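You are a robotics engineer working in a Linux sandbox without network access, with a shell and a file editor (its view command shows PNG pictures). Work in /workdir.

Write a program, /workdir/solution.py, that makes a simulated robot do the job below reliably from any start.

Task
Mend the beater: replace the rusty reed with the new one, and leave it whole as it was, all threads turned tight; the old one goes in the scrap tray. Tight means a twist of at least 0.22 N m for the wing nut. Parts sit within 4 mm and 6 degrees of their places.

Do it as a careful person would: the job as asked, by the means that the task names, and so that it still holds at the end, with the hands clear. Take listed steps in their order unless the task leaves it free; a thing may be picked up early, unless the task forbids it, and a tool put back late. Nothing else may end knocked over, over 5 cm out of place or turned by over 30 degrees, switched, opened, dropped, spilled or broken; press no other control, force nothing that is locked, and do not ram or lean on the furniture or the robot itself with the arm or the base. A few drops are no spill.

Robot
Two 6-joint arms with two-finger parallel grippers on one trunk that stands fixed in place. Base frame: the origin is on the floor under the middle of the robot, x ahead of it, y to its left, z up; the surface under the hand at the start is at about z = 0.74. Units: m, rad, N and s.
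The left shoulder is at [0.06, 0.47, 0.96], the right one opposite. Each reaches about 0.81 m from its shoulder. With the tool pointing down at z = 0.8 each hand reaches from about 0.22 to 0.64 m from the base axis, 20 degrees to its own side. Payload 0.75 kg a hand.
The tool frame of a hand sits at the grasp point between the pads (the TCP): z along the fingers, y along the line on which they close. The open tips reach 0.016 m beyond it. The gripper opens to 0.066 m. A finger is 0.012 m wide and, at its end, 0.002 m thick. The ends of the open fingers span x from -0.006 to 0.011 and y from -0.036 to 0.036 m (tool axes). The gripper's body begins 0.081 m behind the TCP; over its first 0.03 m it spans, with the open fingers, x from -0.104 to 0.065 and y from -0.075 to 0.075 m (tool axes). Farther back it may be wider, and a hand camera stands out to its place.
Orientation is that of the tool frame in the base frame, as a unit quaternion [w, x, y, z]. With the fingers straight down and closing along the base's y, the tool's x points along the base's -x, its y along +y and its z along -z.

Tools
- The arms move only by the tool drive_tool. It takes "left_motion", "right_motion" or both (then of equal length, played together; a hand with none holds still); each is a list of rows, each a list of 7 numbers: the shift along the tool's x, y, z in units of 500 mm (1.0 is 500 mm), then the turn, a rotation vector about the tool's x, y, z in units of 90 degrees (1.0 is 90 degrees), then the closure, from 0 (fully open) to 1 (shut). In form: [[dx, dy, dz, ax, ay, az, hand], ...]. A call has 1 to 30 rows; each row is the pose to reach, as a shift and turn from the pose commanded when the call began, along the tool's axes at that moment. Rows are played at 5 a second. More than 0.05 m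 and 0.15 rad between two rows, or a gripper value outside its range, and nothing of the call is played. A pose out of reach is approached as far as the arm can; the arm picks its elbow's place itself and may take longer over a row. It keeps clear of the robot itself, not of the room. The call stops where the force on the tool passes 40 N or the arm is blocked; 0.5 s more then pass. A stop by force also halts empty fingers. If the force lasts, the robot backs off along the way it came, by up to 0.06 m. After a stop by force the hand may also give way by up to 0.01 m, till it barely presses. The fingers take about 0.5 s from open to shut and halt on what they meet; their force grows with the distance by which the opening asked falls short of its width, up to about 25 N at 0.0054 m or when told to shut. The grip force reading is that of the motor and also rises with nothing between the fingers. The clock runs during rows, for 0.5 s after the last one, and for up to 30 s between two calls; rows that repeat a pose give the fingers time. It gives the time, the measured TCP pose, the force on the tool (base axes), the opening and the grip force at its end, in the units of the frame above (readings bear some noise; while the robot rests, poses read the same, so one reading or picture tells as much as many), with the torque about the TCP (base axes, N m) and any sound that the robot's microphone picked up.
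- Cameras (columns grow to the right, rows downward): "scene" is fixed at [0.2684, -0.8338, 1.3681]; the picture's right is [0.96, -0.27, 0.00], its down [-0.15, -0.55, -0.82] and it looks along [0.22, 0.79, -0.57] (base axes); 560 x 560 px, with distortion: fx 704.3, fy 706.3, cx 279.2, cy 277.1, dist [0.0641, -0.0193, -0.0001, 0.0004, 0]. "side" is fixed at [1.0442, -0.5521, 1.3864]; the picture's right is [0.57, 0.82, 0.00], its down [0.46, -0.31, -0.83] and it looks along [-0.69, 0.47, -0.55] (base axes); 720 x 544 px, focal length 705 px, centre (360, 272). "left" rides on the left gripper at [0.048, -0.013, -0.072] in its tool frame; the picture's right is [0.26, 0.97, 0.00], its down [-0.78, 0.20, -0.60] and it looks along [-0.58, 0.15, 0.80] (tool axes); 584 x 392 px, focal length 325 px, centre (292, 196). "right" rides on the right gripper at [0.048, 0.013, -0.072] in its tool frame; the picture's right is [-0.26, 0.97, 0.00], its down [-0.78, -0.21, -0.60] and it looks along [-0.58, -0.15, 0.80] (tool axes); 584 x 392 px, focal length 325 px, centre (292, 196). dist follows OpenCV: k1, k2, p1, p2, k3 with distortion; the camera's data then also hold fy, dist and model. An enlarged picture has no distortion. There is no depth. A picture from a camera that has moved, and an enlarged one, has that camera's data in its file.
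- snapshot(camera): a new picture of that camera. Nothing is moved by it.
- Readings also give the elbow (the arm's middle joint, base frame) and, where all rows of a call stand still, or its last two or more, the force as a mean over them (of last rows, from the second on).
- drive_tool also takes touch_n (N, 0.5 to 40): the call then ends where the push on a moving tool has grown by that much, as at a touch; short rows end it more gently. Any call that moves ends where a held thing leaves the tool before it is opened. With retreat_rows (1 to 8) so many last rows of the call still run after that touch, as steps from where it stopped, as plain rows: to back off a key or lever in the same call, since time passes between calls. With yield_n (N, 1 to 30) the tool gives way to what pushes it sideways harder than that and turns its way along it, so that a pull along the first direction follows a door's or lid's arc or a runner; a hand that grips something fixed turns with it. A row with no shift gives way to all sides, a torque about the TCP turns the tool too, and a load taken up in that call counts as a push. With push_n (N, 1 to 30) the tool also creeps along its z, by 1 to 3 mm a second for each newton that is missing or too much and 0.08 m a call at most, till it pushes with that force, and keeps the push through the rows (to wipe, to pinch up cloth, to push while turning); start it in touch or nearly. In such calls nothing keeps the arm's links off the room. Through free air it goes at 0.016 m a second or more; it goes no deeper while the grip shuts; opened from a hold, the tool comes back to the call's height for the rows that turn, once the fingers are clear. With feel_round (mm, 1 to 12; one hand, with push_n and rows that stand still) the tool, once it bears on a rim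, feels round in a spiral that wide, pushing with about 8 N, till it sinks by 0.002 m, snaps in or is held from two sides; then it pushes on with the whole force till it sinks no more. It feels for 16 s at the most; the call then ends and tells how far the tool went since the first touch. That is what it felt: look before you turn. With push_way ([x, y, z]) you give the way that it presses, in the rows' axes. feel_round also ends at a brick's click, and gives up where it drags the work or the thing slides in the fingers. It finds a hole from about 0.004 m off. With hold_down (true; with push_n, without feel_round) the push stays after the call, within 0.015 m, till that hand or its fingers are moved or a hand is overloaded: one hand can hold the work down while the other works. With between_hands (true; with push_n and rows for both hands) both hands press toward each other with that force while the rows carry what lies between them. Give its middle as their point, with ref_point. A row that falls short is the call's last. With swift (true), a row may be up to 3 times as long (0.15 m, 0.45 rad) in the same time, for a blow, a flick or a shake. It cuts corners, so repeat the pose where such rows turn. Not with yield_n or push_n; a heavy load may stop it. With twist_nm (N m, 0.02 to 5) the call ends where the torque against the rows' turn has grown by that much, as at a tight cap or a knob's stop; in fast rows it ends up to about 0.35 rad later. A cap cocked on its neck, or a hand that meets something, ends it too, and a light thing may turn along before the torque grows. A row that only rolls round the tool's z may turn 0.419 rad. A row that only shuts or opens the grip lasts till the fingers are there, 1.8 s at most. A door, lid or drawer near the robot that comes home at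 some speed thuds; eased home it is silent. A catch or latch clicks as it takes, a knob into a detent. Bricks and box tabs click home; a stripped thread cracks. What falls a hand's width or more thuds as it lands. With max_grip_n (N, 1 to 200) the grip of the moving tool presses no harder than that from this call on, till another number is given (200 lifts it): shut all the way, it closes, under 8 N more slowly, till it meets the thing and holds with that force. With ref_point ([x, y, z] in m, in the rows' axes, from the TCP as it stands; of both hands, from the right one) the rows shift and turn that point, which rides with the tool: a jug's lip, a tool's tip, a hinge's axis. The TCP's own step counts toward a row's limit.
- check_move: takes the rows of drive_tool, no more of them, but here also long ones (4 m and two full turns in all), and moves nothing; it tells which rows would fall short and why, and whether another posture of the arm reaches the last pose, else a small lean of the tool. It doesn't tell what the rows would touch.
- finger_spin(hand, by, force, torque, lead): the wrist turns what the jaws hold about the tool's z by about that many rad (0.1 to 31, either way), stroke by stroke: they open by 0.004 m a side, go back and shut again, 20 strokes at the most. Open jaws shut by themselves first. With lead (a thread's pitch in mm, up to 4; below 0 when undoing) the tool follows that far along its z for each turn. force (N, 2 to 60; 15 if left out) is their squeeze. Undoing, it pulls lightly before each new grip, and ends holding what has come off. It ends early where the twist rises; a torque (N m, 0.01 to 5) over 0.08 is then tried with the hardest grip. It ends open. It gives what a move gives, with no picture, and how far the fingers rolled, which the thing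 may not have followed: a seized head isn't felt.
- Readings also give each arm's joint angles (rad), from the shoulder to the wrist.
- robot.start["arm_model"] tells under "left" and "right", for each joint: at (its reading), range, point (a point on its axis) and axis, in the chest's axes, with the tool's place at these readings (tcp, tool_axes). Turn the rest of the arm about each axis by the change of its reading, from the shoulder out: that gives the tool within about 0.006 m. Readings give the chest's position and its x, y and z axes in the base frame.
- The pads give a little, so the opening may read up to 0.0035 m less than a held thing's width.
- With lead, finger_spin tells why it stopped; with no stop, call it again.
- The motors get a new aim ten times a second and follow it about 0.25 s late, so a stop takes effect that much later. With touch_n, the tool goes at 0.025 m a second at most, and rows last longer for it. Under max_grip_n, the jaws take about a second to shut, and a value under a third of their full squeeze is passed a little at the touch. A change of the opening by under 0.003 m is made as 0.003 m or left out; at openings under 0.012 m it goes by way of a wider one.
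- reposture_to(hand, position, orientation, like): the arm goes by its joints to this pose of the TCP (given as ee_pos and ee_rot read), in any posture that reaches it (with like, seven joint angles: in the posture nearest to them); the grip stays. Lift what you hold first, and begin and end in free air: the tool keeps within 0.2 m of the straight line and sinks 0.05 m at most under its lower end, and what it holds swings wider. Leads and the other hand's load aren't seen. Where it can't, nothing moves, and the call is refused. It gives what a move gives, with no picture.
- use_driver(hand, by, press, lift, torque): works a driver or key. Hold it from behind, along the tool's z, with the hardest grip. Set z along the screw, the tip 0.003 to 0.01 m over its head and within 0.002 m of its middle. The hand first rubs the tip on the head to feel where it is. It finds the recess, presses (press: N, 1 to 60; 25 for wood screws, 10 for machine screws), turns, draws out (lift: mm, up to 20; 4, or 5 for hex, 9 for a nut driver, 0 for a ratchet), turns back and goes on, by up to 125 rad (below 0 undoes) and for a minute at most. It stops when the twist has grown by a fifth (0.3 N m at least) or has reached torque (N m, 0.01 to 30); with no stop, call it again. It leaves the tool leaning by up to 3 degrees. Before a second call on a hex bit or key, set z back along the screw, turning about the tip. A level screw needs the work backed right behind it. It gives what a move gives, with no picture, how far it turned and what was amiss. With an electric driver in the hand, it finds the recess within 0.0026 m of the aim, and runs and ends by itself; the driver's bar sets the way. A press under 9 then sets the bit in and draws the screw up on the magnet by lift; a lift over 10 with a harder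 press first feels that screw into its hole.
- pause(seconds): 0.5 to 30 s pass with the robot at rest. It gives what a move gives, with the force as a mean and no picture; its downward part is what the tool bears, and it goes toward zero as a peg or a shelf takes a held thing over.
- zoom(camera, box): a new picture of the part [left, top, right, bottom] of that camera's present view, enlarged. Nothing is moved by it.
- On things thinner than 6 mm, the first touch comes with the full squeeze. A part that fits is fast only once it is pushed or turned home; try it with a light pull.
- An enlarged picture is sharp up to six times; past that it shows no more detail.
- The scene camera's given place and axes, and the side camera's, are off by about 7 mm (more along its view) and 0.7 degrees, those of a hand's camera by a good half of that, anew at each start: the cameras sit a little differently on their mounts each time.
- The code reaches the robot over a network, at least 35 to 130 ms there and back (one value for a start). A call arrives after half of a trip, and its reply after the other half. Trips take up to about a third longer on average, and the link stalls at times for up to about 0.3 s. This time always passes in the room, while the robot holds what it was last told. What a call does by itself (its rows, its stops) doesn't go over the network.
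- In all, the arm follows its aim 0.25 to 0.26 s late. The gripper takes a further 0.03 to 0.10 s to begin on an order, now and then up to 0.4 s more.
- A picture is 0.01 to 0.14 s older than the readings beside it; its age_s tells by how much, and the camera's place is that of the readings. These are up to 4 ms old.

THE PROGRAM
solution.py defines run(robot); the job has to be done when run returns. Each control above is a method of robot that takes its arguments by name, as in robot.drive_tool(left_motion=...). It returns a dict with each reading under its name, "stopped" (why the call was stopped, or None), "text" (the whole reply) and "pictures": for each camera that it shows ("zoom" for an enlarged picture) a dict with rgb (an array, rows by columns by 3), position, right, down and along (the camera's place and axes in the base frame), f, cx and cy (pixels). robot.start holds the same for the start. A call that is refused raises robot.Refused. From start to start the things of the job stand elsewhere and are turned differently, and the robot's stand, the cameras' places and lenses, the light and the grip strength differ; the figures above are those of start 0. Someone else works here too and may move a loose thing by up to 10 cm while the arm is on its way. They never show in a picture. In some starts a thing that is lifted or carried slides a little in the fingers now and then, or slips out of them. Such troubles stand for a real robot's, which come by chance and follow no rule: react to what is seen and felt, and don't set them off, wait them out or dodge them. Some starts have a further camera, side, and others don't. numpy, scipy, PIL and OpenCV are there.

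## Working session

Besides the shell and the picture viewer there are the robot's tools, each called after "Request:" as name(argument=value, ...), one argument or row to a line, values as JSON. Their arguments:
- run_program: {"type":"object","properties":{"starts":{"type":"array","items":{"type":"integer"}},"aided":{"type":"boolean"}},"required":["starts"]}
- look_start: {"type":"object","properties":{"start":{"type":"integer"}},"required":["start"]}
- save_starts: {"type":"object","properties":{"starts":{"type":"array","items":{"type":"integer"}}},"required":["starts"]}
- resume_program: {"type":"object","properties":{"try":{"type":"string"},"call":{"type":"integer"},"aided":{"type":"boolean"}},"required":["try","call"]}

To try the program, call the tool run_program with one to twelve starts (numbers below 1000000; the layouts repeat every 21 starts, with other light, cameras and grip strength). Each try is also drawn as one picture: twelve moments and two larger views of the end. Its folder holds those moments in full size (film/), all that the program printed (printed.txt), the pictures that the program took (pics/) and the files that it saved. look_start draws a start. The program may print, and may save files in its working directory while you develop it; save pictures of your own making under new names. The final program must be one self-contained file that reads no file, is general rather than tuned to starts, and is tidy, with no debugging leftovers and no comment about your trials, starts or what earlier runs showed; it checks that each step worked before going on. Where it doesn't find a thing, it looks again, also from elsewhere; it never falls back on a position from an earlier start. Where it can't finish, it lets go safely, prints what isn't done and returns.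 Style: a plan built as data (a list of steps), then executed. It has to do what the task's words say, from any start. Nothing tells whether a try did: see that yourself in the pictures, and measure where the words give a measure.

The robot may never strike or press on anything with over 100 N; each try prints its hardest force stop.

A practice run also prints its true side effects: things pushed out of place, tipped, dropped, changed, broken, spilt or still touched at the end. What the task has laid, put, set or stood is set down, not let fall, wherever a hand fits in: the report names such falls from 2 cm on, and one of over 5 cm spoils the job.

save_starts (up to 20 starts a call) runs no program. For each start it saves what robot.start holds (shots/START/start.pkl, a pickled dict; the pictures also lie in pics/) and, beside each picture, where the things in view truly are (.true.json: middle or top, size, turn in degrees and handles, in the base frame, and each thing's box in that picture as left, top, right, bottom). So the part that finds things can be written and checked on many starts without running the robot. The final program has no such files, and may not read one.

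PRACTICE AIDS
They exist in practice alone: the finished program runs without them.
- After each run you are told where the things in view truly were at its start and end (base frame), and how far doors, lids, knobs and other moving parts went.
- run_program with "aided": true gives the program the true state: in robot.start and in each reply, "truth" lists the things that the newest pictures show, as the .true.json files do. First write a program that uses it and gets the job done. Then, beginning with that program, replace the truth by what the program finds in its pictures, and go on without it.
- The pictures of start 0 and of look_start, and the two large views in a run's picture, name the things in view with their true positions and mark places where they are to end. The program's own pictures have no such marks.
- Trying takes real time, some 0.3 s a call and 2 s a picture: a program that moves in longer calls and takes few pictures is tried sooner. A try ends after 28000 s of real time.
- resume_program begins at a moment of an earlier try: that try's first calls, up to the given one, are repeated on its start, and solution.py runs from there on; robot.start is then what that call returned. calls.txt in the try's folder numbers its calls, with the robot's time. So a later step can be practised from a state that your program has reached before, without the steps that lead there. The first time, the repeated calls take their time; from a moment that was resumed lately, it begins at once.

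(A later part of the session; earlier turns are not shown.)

```bash
cd /workdir; cat src/g_moves.py src/h_plans.py
```

```text
# ---------------------------------------------------------------- getting about

HOIST, HOISTS = 0.035, list(itertools.product(range(8), repeat=2))


def hand(place=(0, 0, 0), heading=0.0, lean=0.0):
    """A tool pose with the fingers down, then swung toward where the camera looks."""
    return flat(*place, heading) @ turned(-Y * lean) @ DOWN


def backed(tool, distance):
    """A tool pose drawn back from what the fingers are round: straight up, unless the hand lies over."""
    upright = abs(tool[2, 1]) < np.sin(12 * DEG) and tilt_of(tool) > 138 * DEG
    return raised(tool, distance) if upright else tool @ pose(-Z * distance)


class Mover(Bench):
    """Takes the arms about without touching anything, and finds places to look from."""

    def __init__(self, robot):
        super().__init__(robot)
        self.keep_out = []

    def other(self, arm):
        return self.right if arm is self.left else self.left

    def surroundings(self, *skipped):
        """All solids but those of these things and of what rides on them."""
        things = [thing for thing in self.belief.things if not any(thing.rides_on(skip) for skip in skipped)]
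        return [solid for thing in things for solid in thing.solids()] + [(FURNITURE, self.table.pose)] + self.keep_out

    def route(self, arm, target):
        """Joint readings that lead to a pose with room to spare, the lowest such way; or None."""
        bases = [thing for thing in self.belief.things if thing.parent is self.table and thing.found] + [self.other(arm)]
        obstacles = [[solid for thing in self.belief.things if thing.rides_on(base) for solid in thing.solids()]
                     for base in bases] + [[(FURNITURE, self.table.pose)]] + [[solid] for solid in self.keep_out]
        obstacles, end = [Solids(solids) for solids in obstacles], arm.solve(target)

        def rooms(q):
            body = Solids(arm.body(q))
            return np.array([body.room(obstacle) for obstacle in obstacles])

        ends = [(links(q)[-1, :2, 3], rooms(q)) for q in (arm.joints, end)]
        if ends[1][1].min() < -0.002 or ease_of(end) < -0.05:
            return None

        @functools.cache
        def clear(a, b):
            count = int(max(norm(links(a)[-1, :3, 3] - links(b)[-1, :3, 3]) / 0.02, np.abs(np.subtract(b, a)).max() / 0.12))
            for q in np.linspace(a, b, count + 2)[1:]:
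                need = np.minimum(*(room + 0.2 * norm(links(q)[-1, :2, 3] - place) for place, room in ends))
                if np.any(rooms(q) < np.minimum(need, 0.028) - 0.003):
                    return False
            return True

        lows = np.array([arm.pose[2, 3], target[2, 3]])
        for detour in ([], [self.rest_pose(arm)]):
            for up, down in sorted(HOISTS, key=lambda counts: max(lows + HOIST * np.array(counts)) + 0.001 * sum(counts)):
                stops = ([arm.hoisted(arm.pose, HOIST * (i + 1)) for i in range(up)] + detour
                         + [arm.hoisted(target, HOIST * (down - i)) for i in range(down)])
                route = [np.clip(arm.solve(stop), *JOINT_RANGE.T) for stop in stops] + [end]
                if all(clear(tuple(a), tuple(b)) for a, b in zip([arm.joints] + route, route)):
                    return route
        return None

    def travel(self, arm, target):
        route = self.route(arm, target)
        if route is None and self.rest(self.other(arm)):
            route = self.route(arm, target)
        if route is None:
            raise Trouble(f"the {arm.name} arm finds no free way")
        self.check(arm, arm.swing(route, 0.12 if arm.load else 0.22))

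    def check(self, arm, stopped):
        if stopped:
            raise Trouble(f"the {arm.name} arm was stopped: {stopped}")

    @staticmethod
    def rest_pose(arm):
        return hand((0.3, 0.38 * arm.sign, 1.1), -50 * DEG * arm.sign, 8 * DEG)

    def rest(self, arm):
        """Take an empty hand out of the way; gives whether it moved."""
        away = norm(gap(arm.pose, self.rest_pose(arm))[:3]) > 0.05 and not arm.load
        route = away and self.route(arm, self.rest_pose(arm))
        if route:
            self.check(arm, arm.swing(route, 0.25))
        return bool(route)

    def clear_hands(self):
        for arm in sorted(self.arms, key=lambda arm: -abs(arm.pose[1, 3])):
            self.rest(arm)

    def vantages(self, arm, points, heading, slope, distance, leeway):
        """Tool poses from which the arm's camera sees the points, the best first.

        It looks, as nearly as may be, along that heading, by that slope off the vertical and from that far;
        the heading may be missed by so many degrees."""
        lens, mount, found = self.lenses[arm.camera], arm.camera.value, []
        screens, middle = self.other(arm).solids(), (points.min(axis=0) + points.max(axis=0)) / 2
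        swerves = [s for s in (0, 15, -15, 30, -30, 50, -50, 75, -75, 110, -110, 180) if abs(s) <= leeway]
        changes = itertools.product(swerves, (0, -12, 12, -25, 25), (1, 1.2, 0.85, 1.45, 1.8), (0.4, 0.2, 0))
        for swerve, tip, scale, above in changes:
            way = mount[:3, :3] @ unit(Z - above * Y)
            axes = hand((0, 0, 0), heading + swerve * DEG, slope + tip * DEG - np.arccos(way[2]))[:3, :3]
            eye = middle - axes @ way * distance * scale
            tool = pose(eye - axes @ mount[:3, 3], axes)
            if arm.ease(tool) > 0.03:
                shown = lens.inside(lens.pixels(points, tool @ mount), 15)
                shown &= ~blocked(eye, points, screens + arm.finger_solids(tool, arm.width), 0.002)
                found.append((abs(swerve) / 60 + abs(tip) / 25 + 2.5 * abs(np.log(scale)) - 4 * shown.mean(), tool))
        return [tool for _, tool in sorted(found, key=lambda option: option[0])]

    def go_to_look(self, arm, points, heading, slope, distance, reserved=(), leeway=180):
        """Take a free arm's camera to the best such place that it can get to; gives whether there was one."""
        around, barred = Solids(self.surroundings(arm) + list(reserved)), []
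        for tool in [] if arm.load else self.vantages(arm, points, heading, slope, distance, leeway):
            fresh = all(norm(tool[:3, 3] - place) > 0.04 for place in barred)
            if fresh and len(barred) < 10 and Solids(arm.body(arm.solve(tool))).room(around) > 0.025:
                route = self.route(arm, tool)
                if route:
                    self.check(arm, arm.swing(route))
                    return True
                barred.append(tool[:3, 3])
        return False

    def nearest_arm(self, thing):
        return min(self.arms, key=lambda arm: norm(arm.shoulder - thing.pose[:3, 3]) + bool(arm.load))

    def verify(self, thing):
        """Have a hand's camera look at a thing from two sides; gives whether it showed, or None without a look."""
        arm = self.nearest_arm(thing)
        points, small, shown = corners(self.group(thing)), thing.shape is NUT, []
        for heading in (-90 * arm.sign, 0):
            if self.go_to_look(arm, points, heading * DEG, 30 * DEG, 0.2 if small else 0.32):
                view = self.view(arm.camera, points if small else None)
                shown.append(self.see_again(view, thing, MOVED))
                self.mat.add(view)
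        self.rest(arm)
        return any(shown) if shown else None

    def examine(self, part):
        """Look at a part that may have fallen from side after side; gives whether one view bore out another."""
        arm, parent, points, blanks = self.nearest_arm(part), part.parent, corners([part]), 0
        self.rest(self.other(arm))
        self.mark_found(part, False)
        for heading in np.array([-25, -85, 25, -130, -55, 0]) * DEG * arm.sign:
            if blanks < 2 and self.go_to_look(arm, points, heading, 42 * DEG, 0.3, leeway=30):
                view, value = self.view(arm.camera, points if part.shape is NUT else None), part.value
                self.see_again(view, self.frame if parent is self.table else parent, NUDGED)
                if part.found and self.see(view, [part], need=0.82):
                    if part is not self.cap or self.tell_faces(view):
                        return True
                    continue
                before, fits = self.belief.state(), []
                self.mark_found(part, True)
                for lie in self.lies(part, parent, value):
                    part.place(*lie)
                    fits.append(sight(view, [part]))
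                    self.belief.restore(before)
                best = max(fits, key=lambda fit: fit.score)
                self.belief.restore(best.state if best.is_good(0.72) else before)
                self.mark_found(part, best.is_good(0.72))
                blanks = 0 if part.found else blanks + 1
        self.mark_found(part, False)
        return False

    def views_round(self, place, reach, distance):
        """Views of the table round a place: the scene camera's, then each hand's from several sides."""
        region = place + min(0.7 * reach, 0.15) * np.array([X, -X, Y, -Y])
        self.clear_hands()
        yield self.view(self.scene, region + Z * 0.05 if reach < 0.2 else None)
        for side, arm in itertools.product((0, -70, 70), sorted(self.arms, key=lambda arm: norm(arm.shoulder - place))):
            self.rest(self.other(arm))
            if self.go_to_look(arm, region, (side - 30 * arm.sign) * DEG, 30 * DEG, distance):
                yield self.view(arm.camera)

    def find(self, thing, near, reach=0.15, verify=None):
        """Search for a thing round a pose, view by view, till what is found stands up to a closer look."""
        self.mark_found(thing, False)
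        for view in self.views_round(near[:3, 3], reach, 0.3 if thing.shape is NUT else 0.36):
            before = self.belief.state()
            if self.search(view, thing, near, reach):
                if (verify or self.verify)(thing) is not False:
                    return
                self.belief.restore(before)
                self.mark_found(thing, False)
        raise Trouble(f"the {thing.name} is not to be found")


# ---------------------------------------------------------------- choosing grasps and places

# The tool's pose on a thing, what speaks against it, and the hand's opening when it holds and when it comes or goes.
Grasp = collections.namedtuple("Grasp", "tool cost width opening")
# A kind of thing's proper grasps and those for an awkward lie, how far it is lifted out and its room on the mat.
Handling = collections.namedtuple("Handling", "grasps makeshifts lift space")


def pinches(top, depth, width, opening, offsets=(0,), headings=(90, -90), lie=np.eye(4)):
    """Grasps across a thing as it lies; the fingers reach so many mm below its top, if the hand's body lets them."""
    found = []
    for offset, lean, heading in itertools.product(offsets, range(-24, 37, 6), headings):
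        tool = hand((0, offset * MM, 0), heading * DEG, lean * DEG) @ pose(-FINGER_TIP)
        clearance = min(at(tool, part.corners)[:, 2].min() for part in PALM) / MM
        reach = min(depth - 5 * abs(np.sin(lean * DEG)), clearance - 9)
        cost = 0.3 * (lean / 45) ** 2 + 0.3 * (offset / 30) ** 2 + 0.1 * (lean < 0) + 0.015 * (depth - reach)
        cost += 0.2 * abs(np.cos(heading * DEG))
        found.append(Grasp(inv(lie) @ raised(tool, (top - reach) * MM), cost, width * MM, opening * MM))
    return found


def is_from_top(grasp):
    return grasp.tool[2, 2] < -0.6


REED_DEPTH, REED_WIDTH, WING_SPAN, NUT_OPENING, CRAMPED = 36, 0.012, 0.04, 0.053, 2.0
FOR_FRAME = Handling(pinches(135, 21, 34, 58), [], 0.012, [])
ANY_LIE = [grasp._replace(cost=grasp.cost + 0.05 * left)
           for roll, top, width in ((0, 24, 34), (90, 34, 24), (180, 24, 34), (270, 34, 24)) for left in (3.5, 12)
           for grasp in pinches(top, top - left, width, width + 22, (-17, 17, -30, 30) + (0,) * (not roll), lie=tumbled(roll))]
FOR_CAP = Handling(pinches(24, 20.5, 34, 56), ANY_LIE, 0.05,
                   [box(25, 154, (3, 60)), box(52, 30, (3, 80)), box(78, 30, (80, 200))])
FOR_REED = Handling(pinches(90, REED_DEPTH, 12, 40, (0, -13, 13, -26, 26)), [], 0.04, [box(30, 122, (3, 95))])
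FOR_NUT = Handling([Grasp(hand(Z * 0.0185, heading), 0, WING_SPAN, NUT_OPENING) for heading in (0, np.pi)],
                   pinches(21, 18, 14.6, 30, headings=(90, -90, 65, -65, 115, -115)), 0.03, [box(20, 46, (3, 40))])
TRAY_FLOOR, TRAY_SIDE, REED_HEIGHT, LAST_LEAN = 0.004, 0.0595, 0.09, 76 * DEG


class Planner(Mover):
    """Works out which arm holds what, how, and where things are put."""

    def handling(self, thing):
        return (FOR_FRAME if thing is self.frame else FOR_CAP if thing is self.cap
                else FOR_NUT if thing.shape is NUT else FOR_REED)

    def seat(self, thing):
        """Where a part is put on the frame; a nut, at the start of its thread."""
        if thing.shape is NUT:
            return pose((0, STUD_SPAN if thing is self.nuts["left"] else -STUD_SPAN, THREAD_TOP))
        return CAP_SEAT if thing is self.cap else REED_SEAT

    def neighbours(self, *things):
        """What stands on the table besides these things."""
        return Solids([solid for solid in self.surroundings(*self.arms, *things) if solid[0] is not FURNITURE])

    def choose(self, thing, stations, gone=(), near=(), grasps=None):
        """The cost, arm and grasp that best serve to hold a thing at all these poses; None if there is none.

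        What is gone will be out of the way by then; the fingers may come close to what is near.
        A cost of CRAMPED or more means that there is next to no room or reach to spare."""
        held, options = thing.parent in self.arms and not grasps, []
        for arm in [thing.parent] if held else self.arms:
            own = [arm.grasp._replace(tool=inv(thing.value), cost=0)] if held else None
            for grasp in own or grasps or self.handling(thing).grasps:
                eases = (arm.ease(place @ grasp.tool) for place in stations)
                eases = list(itertools.takewhile(lambda ease: ease > -0.02, eases))
                if len(eases) == len(stations):
                    options.append((grasp.cost + max(0.35 - min(eases), 0) + CRAMPED * (min(eases) < 0.06), arm, grasp))
        if not options:
            return None
        wide = Solids(self.surroundings(*self.arms, thing, *gone))
        close = self.neighbours(thing, *gone, *near)
        found = []
        for cost, arm, grasp in sorted(options, key=lambda option: option[0])[:400 if grasps else 30]:
            rooms = (min(Solids(arm.solids(arm.solve(place @ grasp.tool))).room(wide),
                         Solids(arm.finger_solids(place @ grasp.tool, grasp.opening)).room(close) + 0.005)
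                     for place in stations)
            rooms = list(itertools.takewhile(lambda room: room > 0.002 * (not held), rooms))
            roomy = len(rooms) == len(stations) and min(rooms) >= 0.007
            if len(rooms) == len(stations) and (roomy or not found):
                if held or not grasp.width or is_from_top(grasp) or self.meeting(thing, arm, grasp):
                    found.append((cost + CRAMPED * (not roomy), arm, grasp))
                    if roomy:
                        break
        return min(found, key=lambda option: option[0], default=None)

    def ways_out(self, thing, place):
        """A thing's poses from its place out into the free; a reed leaves the frame over the posts, to the front."""
        if self.handling(thing) is FOR_REED and norm(gap(self.frame.pose @ REED_SEAT, place)[:3]) < 0.02:
            return [place, raised(place, 0.091), pose(-0.045 * self.frame.pose[:3, 0]) @ raised(place, 0.105)]
        return [place, raised(place, self.handling(thing).lift)]

    def spot(self, thing, gone=()):
        """The cost, arm and grasp for laying a thing aside, and the free place on the mat for it; or None."""
        here, space, reserved = thing.pose, self.handling(thing).space, []
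        if thing.shape is NUT and self.cap.parent is self.old_reed.parent is self.frame:
            for_cap = self.spot(self.cap, [nut for nut in self.nuts.values() if nut.parent is not self.table])
            reserved = [(FOR_CAP.space, for_cap[3])] if for_cap else []
        yaws = np.arange(0, 360, 45) * DEG if thing.shape is NUT else yaw_of(here) + np.arange(-60, 61, 15) * DEG
        if thing is self.cap and thing.parent is not self.frame:
            yaws = np.r_[-45:46:15, 135:226:15] * DEG
        places = [flat(x, here[1, 3] + y, self.table.pose[2, 3], yaw) for x in np.arange(0.215, 0.62, 0.015)
                  for y in np.arange(-0.3, 0.31, 0.02) for yaw in yaws]
        margins = self.mat.margins(thing.shape, places)
        around = Solids(self.surroundings(*self.arms, thing, *gone) + reserved)
        edgy = 4 * np.maximum(0.035 - margins, 0) + 4 * np.maximum(0.26 - np.array(places)[:, 0, 3], 0)
        weights = (1, 1, 0, 0, 0, 0.1 * (thing is self.cap))
        ranked = sorted(np.flatnonzero(margins > 0.012), key=lambda i: norm(gap(here, places[i]) * weights) + edgy[i])
        free = ((places[i], edgy[i]) for i in ranked if Solids([(space, places[i])]).room(around) > 0.002)
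        start = [] if thing.parent in self.arms else self.ways_out(thing, here)
        found = []
        for place, drawback in itertools.islice(free, 60 if start else 2000):
            stations = [raised(place, -0.006), raised(place, 0.03)]
            choice = self.choose(thing, start + stations, gone)
            if choice and not start:                  # it has to be picked up again in the proper way
                again = self.choose(thing, stations, gone, grasps=self.handling(thing).grasps)
                choice = again and (max(choice[0], again[0]),) + choice[1:]
            found += [(choice[0] + drawback,) + choice[1:] + (place,)] if choice else []
            if sum(option[0] < CRAMPED for option in found) >= (8 if start else 40) or (choice and choice[0] < 0.1):
                break
        return min(found, key=lambda option: option[0], default=None)

    def meeting(self, part, giver, hold):
        """Where a hand with this hold on a part can pass it to the other, low down, and that one's grasp; or None."""
        taker, around = self.other(giver), Solids(self.surroundings(*self.arms, part))
        held = Solids([(PALM, hold.tool)] + giver.finger_solids(hold.tool, hold.opening))
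        rooms = ((held.room(Solids([(PALM, g.tool)] + taker.finger_solids(g.tool, g.opening))), g)
                 for g in self.handling(part).makeshifts if is_from_top(g))
        grasps = [grasp._replace(cost=grasp.cost - 20 * min(room, 0.02)) for room, grasp in rooms if room > 0.008]
        for height in np.arange(0.94, 1.2, 0.06):
            options = []
            for x, *angles in itertools.product((0.33, 0.42), range(-150, 0, 30), range(0, 76, 15), range(0, 360, 30)):
                heading, lean, roll = np.array(angles) * DEG
                give = hand((x, 0, height), heading * giver.sign, lean) @ turned(Z * roll)
                if giver.ease(give) > 0.15 and giver.ease(give @ pose(-0.06 * Z)) > 0.05:
                    for grasp in grasps:
                        take = give @ inv(hold.tool) @ grasp.tool
                        if taker.ease(take) > 0.15 and taker.ease(backed(take, 0.08)) > 0.05:
                            options.append((grasp.cost - min(taker.ease(take), giver.ease(give), 0.4), give, take, grasp))
            for _, give, take, grasp in sorted(options, key=lambda option: option[0])[:30]:
                arms = [giver.solids(giver.solve(give)), taker.solids(taker.solve(take))]
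                all_of_it = Solids(arms[0] + arms[1] + [(part.shape, give @ inv(hold.tool))])
                if Solids(arms[0]).room(Solids(arms[1])) > 0.008 and all_of_it.room(around) > 0.03:
                    return give, grasp
        return None

    def raking(self, part):
        """The cost, arm and pose for fingertips that draw a part away from the beater, and that shift; or None."""
        points, away = corners([part]), unit(np.cross(part.pose[:3, 1], Z))
        middle = np.r_[points.mean(axis=0)[:2], points[:, 2].max()]
        distance = away @ (middle - self.frame.pose[:3, 3])
        away, way = away * np.sign(distance), 0.1 - abs(distance)
        heading, behind, grasps = np.arctan2(-away[1], -away[0]), np.ptp(points @ away) / 2 + 0.012, []
        for (back, down), lean, flip in itertools.product(((behind, 0.003), (0.005, 0)), (10, 20, 30, 40), (0, np.pi)):
            tool = hand(middle - back * away - down * Z, heading, lean * DEG) @ turned(Z * flip) @ pose(-FINGER_TIP)
            grasps.append(Grasp(inv(part.pose) @ tool, lean / 200 + 0.5 * (not down), 0, FULL_OPENING))
        shift = (way + 0.005) * away
        choice = way > 0.01 and self.choose(part, [part.pose, pose(shift) @ part.pose], grasps=grasps)
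        return choice + (shift,) if choice else None

    def tipping(self, place, side, lean):
        """The shifts of the open hand by which a reed that leans in the tray is let down on the lower finger's tip."""
        def edge(angle):
            return REED_HEIGHT * (side * np.sin(angle) * self.tray.pose[:3, 0] + np.cos(angle) * Z)
        reed = self.old_reed
        depth = REED_HEIGHT - at(inv(reed.value), FINGER_TIP)[2] if reed.parent in self.arms else REED_DEPTH * MM
        out = max(depth - 0.015, 0) * place[:3, 2]
        first = lean + np.arcsin((FULL_OPENING - REED_WIDTH) / 2 / REED_HEIGHT)
        return [pose(out + edge(angle) - edge(first)) @ place for angle in np.linspace(first, LAST_LEAN, 4)]

    def scrap_place(self, gone=()):
        """The cost, arm and grasp for the rusty reed, where it is leant in the tray and how it is let down; or None."""
        reed, found = self.old_reed, []
        start = [] if reed.parent in self.arms else self.ways_out(reed, reed.pose)
        for side, lean, flip in itertools.product((1, -1), np.array((20, 8)) * DEG, (0, np.pi)):
            foot = (-side * (TRAY_SIDE - 0.012), 0, TRAY_FLOOR + 0.004 * np.sin(lean))
            place = self.tray.pose @ pose(foot, turn(Y * side * lean) @ turn(Z * flip))
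            path = self.tipping(place, side, lean)
            choice = self.choose(reed, start + [raised(place, 0.04), place, path[-1]], gone, [self.tray])
            found += [(choice[0] + 0.1 * (lean < 0.2),) + choice[1:] + (place, path)] if choice else []
        return min(found, key=lambda option: option[0], default=None)

    def seat_for(self, part, gone=()):
        """The cost, arm and grasp for putting a part on the frame, and its seat, any way round; or None."""
        start = [] if part.parent in self.arms else self.ways_out(part, part.pose)
        seats = [self.seat(part) @ turned(Z * yaw * DEG) for yaw in range(0, 360, 30 if part.shape is NUT else 180)]
        choices = [(self.choose(part, start + self.ways_out(part, self.frame.pose @ seat), gone), seat) for seat in seats]
        return min((choice + (seat,) for choice, seat in choices if choice), key=lambda option: option[0], default=None)

    def slide_choice(self, place, least=0.008):
        """The cost, arm and grasp for sliding the beater to a place, and a pose to pass on the way; or None."""
        here, around = self.frame.pose, self.neighbours(self.frame)
        choice, step = self.choose(self.frame, [here, raised(here, 0.02), place]), gap(here, place)

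        def room(where):
            return Solids([(FRAME, where)]).room(around)

        ample = min(0.02, room(here), room(place))
        best, most = None, min(least, 0.7 * ample)
        for aside, share, turning in itertools.product((0, 10, -10, 22, -22, 35, -35, 50, -50), (0.5, 0.25, 0.75), (0, 1, -1)):
            if choice and most < ample - 0.002:
                via = nudged(here, np.r_[step[:3] * share + Y * aside * MM, step[3:] * np.clip(share + 0.5 * turning, 0, 1)])
                rooms = (room(nudged(end, gap(end, via) * k)) for k in (1, 0.5, 0.25, 0.75) for end in (here, place))
                rooms = list(itertools.takewhile(lambda found: found > most + 0.001, rooms))
                if len(rooms) == 8:
                    best, most = via, min(rooms)
        return None if best is None else choice + (best,)

    def effort(self):
        """What speaks against doing the job with the beater where it is."""
        nuts, total = list(self.nuts.values()), 0.0
        for plan in (lambda: self.seat_for(self.new_reed, nuts + [self.cap, self.old_reed]),
                     lambda: self.scrap_place(nuts + [self.cap]), lambda: self.spot(self.cap, nuts),
                     lambda: self.spot(nuts[0]), lambda: self.spot(nuts[1])):
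            choice = plan()
            if choice is None:
                return np.inf
            total += choice[0]
        return total

    def work_place(self):
        """Where on the mat the arms can best work on the beater; None if that is where it stands."""
        here, kept = self.frame.pose, self.frame.value
        places = [flat(x, here[1, 3] + y, here[2, 3], yaw * DEG) for x in np.arange(0.35, 0.5, 0.01)
                  for y in np.arange(-0.12, 0.121, 0.015) for yaw in (0, 10, -10, 20, -20)]

        def drawback(place):
            points = at(place, (STUD_SPAN * Y, -STUD_SPAN * Y, 0 * Y))[:, :2]
            far = np.array([np.linalg.norm(points - arm.shoulder[:2], axis=1) for arm in self.arms])
            return (5 * np.maximum(far[:, :2].min(axis=0) - 0.53, 0).sum() + 3 * np.maximum(far[:, 2] - 0.58, 0).sum()
                    + norm(gap(here, place) * (0.5, 0.5, 0, 0, 0, 0.3)))

        around = self.neighbours(self.frame)
        margins = self.mat.margins(FRAME[1:], places)         # at a pinch, the foot's rim may stand over the edge
        ranked = sorted((drawback(place) + 8 * max(0.035 - margin, 0), i)
                        for i, (place, margin) in enumerate(zip(places, margins)) if margin > 0.003)
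        free = (places[i] for _, i in ranked if Solids([(FRAME, places[i])]).room(around) > 0.015)
        found = [(self.effort(), None)]
        for place in itertools.islice(free, 60):
            if sum(effort < CRAMPED for effort, _ in found) > 3 or found[0][0] < 0.3:
                break
            choice = self.slide_choice(place)
            self.frame.value = inv(self.table.pose) @ place
            effort = self.effort() + choice[0] + 0.2 if choice else np.inf
            self.frame.value = kept
            found += [(effort, place)] * bool(effort < np.inf)
        effort, place = min(found, key=lambda option: option[0])
        if effort == np.inf:
            raise Trouble("there is no place where the arms reach all parts of the beater")
        return place
```

```bash
cd /workdir; sed -n 1,330p src/i_job.py
```

```text
# ---------------------------------------------------------------- the job

INF = np.inf
PITCH = 0.001
SNUG, ENOUGH, TIGHT = 0.13, 0.3, 0.36       # N m as read, with up to 0.06 of the wrist's own friction
SLID = np.array([6 * MM, 0.3 * MM, 9 * MM, 0.4 * DEG, 6 * DEG, 0.5 * DEG])      # in the tool's axes
TIPPED = np.array([4 * MM, 0.7 * MM, 6 * MM, 2 * DEG, 10 * DEG, 3 * DEG])


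class Job(Planner):
    """The steps. Each can be begun again after trouble, and goes on from what is then known."""

    def __init__(self, robot):
        super().__init__(robot)
        self.home, self.astray, self.origins, self.troubles = None, [], {}, 0

    # ---- looking

    def survey(self):
        for arm in self.arms:
            arm.synchronise()
        self.find(self.frame, flat(0.46, 0, TABLE_HEIGHT, 0), 0.4, self.calibrate)

    def calibrate(self, frame):
        """Learn from views of the beater how each arm and camera truly stand; gives whether it showed to both."""
        self.keep_out = [(NEIGHBOURS, pose(frame.pose[:3, 3]))]
        for arm in self.arms:
            shown = 0
            self.rest(self.other(arm))
            for heading, slope, distance in ((-80, 35, 0.36), (-20, 40, 0.36), (-150, 25, 0.32), (90, 12, 0.32)):
                points = corners([frame, self.cap])[np.r_[:32, -8:0]]
                if self.go_to_look(arm, points, heading * DEG * arm.sign, slope * DEG, distance):
                    view = self.view(arm.camera)
                    self.see(view, arm.fingers)
                    if self.see_again(view, frame, MOVED, need=0.86):
                        self.mat.add(view)
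                        shown += 1
            self.rest(arm)
            if shown < 2:
                self.keep_out = []
                return False
        view = self.view(self.scene)
        if self.see(view, self.group(frame)):
            self.mat.add(view)
        return True

    def locate(self, thing, aside):
        """Find a thing that stands beside the beater."""
        if not thing.found:
            self.find(thing, self.frame.pose @ flat(0, aside, 0, 90 * DEG), 0.3)

    def see_from_aside(self, arm, thing):
        """Have a hand look at a thing that the other's camera does not show; None if it cannot."""
        if not self.go_to_look(arm, corners(self.group(thing)), -50 * DEG * arm.sign, 40 * DEG, 0.3):
            return None
        view = self.view(arm.camera)
        shown = self.see_again(view, thing, MOVED) if in_view(view, self.group(thing)) else None
        self.rest(arm)
        return shown

    def confirm(self, camera, thing, points=None):
        """Look at a thing that stands; it is trouble if it, or what bears it, has gone or been moved."""
        base = self.base_of(thing)
        was, view = base.pose, self.view(camera, points)
        shown = self.see_again(view, base, MOVED)
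        if thing.shape is NUT and base is self.frame and in_view(view, [thing]):
            base.loosen(doubts(1))                    # a nut tells best where its stud is
            if self.see_again(view, thing, doubts(0, 1.5, 0, 30)):
                shown = True
            elif shown and points is None:
                self.miss(thing)
        elif thing not in self.group(base):
            self.see(view, [thing])
        if not shown:
            hidden = not in_view(view, self.group(base))
            shown = self.see_from_aside(self.other(camera.parent), base)
            if not (hidden if shown is None else shown):
                self.miss(base)
        if norm(gap(was, base.pose) * (1, 1, 1, 0.1, 0.1, 0.1)) > 0.012:
            raise Trouble(f"the {base.name} has been moved")

    def miss(self, thing):
        self.astray.append(thing)
        raise Trouble(f"the {thing.name} is not where it was")

    def see_load(self, arm, view):
        """See how the load lies in the hand; the fingers' opening changes where it slides between them."""
        doubt = TIPPED if arm.load.shape is NUT else SLID
        if abs(arm.width - arm.held_width) > 0.0007:
            arm.load.loosen(0.6 * doubt, FINGER_TIP)
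            arm.held_width = arm.width
        return self.see_again(view, arm.load, doubt, FINGER_TIP)

    def is_askew(self, part):
        """Whether a part is held the wrong way up; or a nut by its hub, tipped or ridden up between the fingers."""
        if part.parent not in self.arms:
            return False
        if part.shape is not NUT:
            return not is_from_top(part.parent.grasp)
        return tilt_of(DOWN @ part.value) > 8 * DEG or part.value[2, 3] < 0.012 or part.parent.grasp.width < WING_SPAN

    # ---- taking and leaving

    def reach_for(self, arm, thing, grasp):
        """Bring the open hand round a thing, looking on the way."""
        self.rest(self.other(arm))
        self.travel(arm, arm.hoisted(backed(thing.pose @ grasp.tool, 0.08), 0))
        arm.grasp, arm.opening = grasp, grasp.opening
        self.confirm(arm.camera, thing)
        self.check(arm, arm.line(backed(thing.pose @ grasp.tool, 0.024), speed=0.07))
        self.confirm(arm.camera, thing)
        self.check(arm, arm.line(thing.pose @ grasp.tool, speed=0.03))
        self.confirm(arm.camera, thing)
        self.check(arm, arm.settle(thing.pose @ grasp.tool, [FINGER_TIP], 1.3, 1.6, 1.5, 5))

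    def shut_on(self, arm, thing):
        """Grip a thing and take it over."""
        width = arm.grasp.width
        arm.grip(max(width - 0.012, 0), 4)
        if not -0.007 < arm.width - width < 0.002:
            raise Trouble(f"the {arm.name} hand did not get hold of the {thing.name}")
        if thing.parent not in self.arms:
            self.origins[thing] = thing.parent, thing.value
        thing.hang_on(arm)
        thing.loosen(np.r_[0.3 * MM, 1 * MM, 0.3 * MM, 0.7 * DEG, 0.7 * DEG, 0.7 * DEG], FINGER_TIP)
        arm.load, arm.held_width = thing, arm.width

    def lift_out(self, arm, thing, grasp):
        """Take a thing out of its seat or off the mat, and see how it lies in the hand."""
        base = self.base_of(thing)
        self.reach_for(arm, thing, grasp)
        way = [thing.pose] + self.ways_out(thing, levelled(thing.pose, 2 * STUD_SPAN))
        self.shut_on(arm, thing)
        self.raise_load(arm, way, base)

    def raise_load(self, arm, way, base):
        thing = arm.load
        self.check(arm, arm.line(*[place @ inv(way[0]) @ arm.pose for place in way[1:]], speed=0.03))
        thing.loosen(doubts(0.7, 0.7, 1.5, 1.5), FINGER_TIP)
        if thing.shape is not NUT:                    # the fingers hold a flat thing square, midway between them
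            normal = thing.value[:3, 0] * np.sign(thing.value[1, 0])
            square = nudged(thing.value, np.r_[-thing.value[1, 3] * Y, np.cross(normal, Y)])
            thing.pin(square, np.array([INF, 0.8 * MM, INF, 0.8 * DEG, INF, 0.8 * DEG]))
        view = self.view(arm.camera)
        self.see_load(arm, view)
        if base is not thing:
            base.loosen(doubts(1, yaw=0.4))
            if not self.see(view, self.group(base)) and thing.shape is NUT:
                self.confirm(arm.camera, base)

    def let_go(self, arm, parent):
        """Stop pressing and open the hand; the thing then stands level on the table or in the frame."""
        thing, arm.load = arm.load, None
        arm.drive([arm.joints - arm.offset] * 4, [arm.opening] + [arm.grasp.opening] * 3)
        del self.origins[thing]
        thing.hang_on(parent)
        thing.loosen(doubts(1.5, 10, 5, 1.5))
        height = self.seat(thing)[2, 3] if parent is self.frame else 0
        thing.pin(flat(*thing.value[:2, 3], height, yaw_of(thing.value)), doubts(INF, 0, 0, INF))

    def withdraw(self, arm):
        self.check(arm, arm.line(backed(arm.pose, 0.025), arm.hoisted(backed(arm.pose, 0.06), 0), speed=0.06))

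    def lay(self, arm, place):
        """Set the load down on the mat."""
        thing = arm.load

        def tool(height):
            target = raised(place, height) @ inv(thing.value)
            return raised(target, max(place[2, 3] + height + 0.001 - at(target, FINGER_TIP)[2], 0))

        self.travel(arm, tool(0.03))
        self.see_load(arm, self.view(arm.camera))
        self.check(arm, arm.line(tool(0.006), speed=0.04))
        self.check(arm, arm.line(tool(-0.0015), speed=0.015, free=False))
        self.let_go(arm, self.table)
        self.withdraw(arm)
        self.confirm(arm.camera, thing)

    def lay_aside(self, part):
        choice = self.spot(part)
        if choice is None:
            raise Trouble(f"there is no free place for the {part.name}")
        self.lay(choice[1], choice[3])

    def hand_over(self, part):
        """Pass a part that is held the wrong way up to the other hand, which takes it from its top."""
        giver, taker = part.parent, self.other(part.parent)
        self.rest(taker)
        meeting = self.meeting(part, giver, giver.grasp)
        if meeting is None:
            raise Trouble(f"the hands cannot turn the {part.name} over")
        self.travel(giver, meeting[0])
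        self.see_load(giver, self.view(giver.camera))
        self.reach_for(taker, part, meeting[1])
        self.shut_on(taker, part)
        giver.load = None
        giver.grip(giver.grasp.opening, 3)
        self.check(giver, giver.line(giver.pose @ pose(-0.06 * Z), speed=0.05))
        self.rest(giver)
        self.see_load(taker, self.view(taker.camera))

    def rake(self, part):
        """Draw a part out from the beater's side, where no hand has the room to grasp it."""
        choice = self.raking(part)
        if choice is None:
            raise Trouble(f"no hand can get at the {part.name}")
        _, arm, grasp, shift = choice
        self.reach_for(arm, part, grasp)
        pressed = raised(arm.pose, -0.003)
        self.check(arm, arm.line(pressed, pose(shift) @ pressed, speed=0.02, free=False))
        self.withdraw(arm)
        self.find(part, flat(*(part.pose[:2, 3] + shift[:2]), TABLE_HEIGHT, yaw_of(part.pose)), 0.25, self.examine)

    def take(self, part, plan):
        """Get a part into a hand in such a way that a plan for it works; gives the arm and where the part goes."""
        for _ in range(8):
            choice = None if self.is_askew(part) else plan(part)
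            if part.parent not in self.arms:
                makeshifts = self.handling(part).makeshifts
                choice = choice or (makeshifts and self.choose(part, self.ways_out(part, part.pose), grasps=makeshifts))
                if choice:
                    self.lift_out(choice[1], part, choice[2])
                elif part is self.cap and part.parent is self.table:
                    self.rake(part)
                else:
                    break
            elif choice:
                return choice[1], choice[3]
            elif part is self.cap and self.is_askew(part):
                self.hand_over(part)
            elif part is self.new_reed:
                break
            else:
                self.lay_aside(part)
        raise Trouble(f"no arm can take the {part.name} where it has to go")

    # ---- the beater as a whole

    def slide(self, place):
        """Take the beater by its cap and slide it over the mat to a place; it is too heavy to be lifted."""
        choice = self.slide_choice(place, least=-0.01)
        if choice is None:
            raise Trouble("there is no free way for the beater")
        _, arm, grasp, via = choice
        self.reach_for(arm, self.frame, grasp)
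        self.home = self.frame.pose if self.home is None else self.home
        self.shut_on(arm, self.frame)
        tool, offset = inv(self.frame.value), arm.offset
        for stop in (via, via, place, place, place):      # a repeated move makes up for what the drag kept back
            arm.line(raised(stop @ tool, 0.0015), speed=0.03)
        arm.offset = offset
        arm.line(raised(arm.pose, gap(arm.pose, place @ tool)[2]), free=False)
        self.let_go(arm, self.table)
        self.frame.loosen(doubts(3, yaw=1.5))
        self.withdraw(arm)
        self.confirm(arm.camera, self.frame)
        if norm(gap(self.frame.pose, place) * (1, 1, 0, 0, 0, 0.15)) > 0.025:
            raise Trouble("the beater did not get to its place")

    def fetch_beater(self):
        self.mat.add_under(self.frame)
        place = self.work_place()
        if place is not None:
            self.slide(place)

    def return_beater(self):
        if self.home is not None:
            self.slide(self.home)

    # ---- the nuts

    @staticmethod
    def turning_grasps(nut):
        """The hand keeps the height at which it holds the free nut, wherever that is on its thread."""
        height = max(THREAD_TOP - 0.001 - nut.value[2, 3], 0)
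        return [grasp._replace(tool=raised(grasp.tool, height)) for grasp in FOR_NUT.grasps]

    def reach_to_turn(self, nut, way):
        """Bring a hand round a nut on its stud so that the wrist can roll this way; gives the arm."""
        choice = self.choose(nut, self.ways_out(nut, raised(nut.pose, 0.004)))
        if choice is None:
            raise Trouble(f"no arm reaches the {nut.name}")
        arm = choice[1]
        grasp = min(self.turning_grasps(nut), key=lambda g: abs(way * arm.solve(nut.pose @ g.tool)[5] + 0.5))
        self.reach_for(arm, nut, grasp)
        return arm

    def stroke(self, arm, nut, angle, pace=0.4, wait=3, **options):
        """Grip the nut and turn it; gives why the robot stopped, if it did."""
        start = arm.joints[5]
        stopped = arm.drive([arm.aim] * wait + arm.rolled(angle, pace), WING_SPAN - 0.009, **options)
        angle = arm.joints[5] - start
        height = max(nut.value[2, 3] - angle / (2 * np.pi) * PITCH, NUT_SEAT - 0.3 * PITCH)
        nut.value = raised(nut.value, height - nut.value[2, 3]) @ turned(-Z * angle)
        return stopped

    def half_turn(self, arm, nut, way, pace=0.4, **options):
        stopped = self.stroke(arm, nut, way * min(np.pi, 2.0 - way * arm.joints[5]), pace, **options)
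        if arm.width < WING_SPAN - 0.006:
            raise Trouble(f"the fingers slipped off the {nut.name}")
        return stopped

    def wind_back(self, arm, way):
        """Open the hand and roll it back to the nut's other wings."""
        back = np.pi * (way * arm.joints[5] > np.pi - 2.8)
        self.check(arm, arm.drive([arm.aim] * 2 + arm.rolled(-way * back), NUT_OPENING))

    def recentre(self, arm, nut):
        """Look at the nut between the open fingers and set the hand on it again."""
        self.frame.loosen(doubts(0.7, yaw=0.3))
        nut.loosen(doubts(0, 0.1, 0, 4))
        self.confirm(arm.camera, nut)
        tool = min((nut.pose @ grasp.tool for grasp in self.turning_grasps(nut)), key=lambda t: norm(gap(arm.pose, t)))
        self.check(arm, arm.settle(tool, [FINGER_TIP], 1.2, 1.5, 2, 4))

    def unscrew(self, side):
        nut = self.nuts[side]
        if nut.parent is self.frame:
            arm = self.reach_to_turn(nut, -1)
            for count in itertools.count(1):
                self.check(arm, self.half_turn(arm, nut, -1))
                if nut.value[2, 3] > THREAD_TOP + 0.7 * PITCH:
                    break
                self.wind_back(arm, -1)
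                if count % 3 == 1:
                    self.recentre(arm, nut)
            way = self.ways_out(nut, nut.pose)
```

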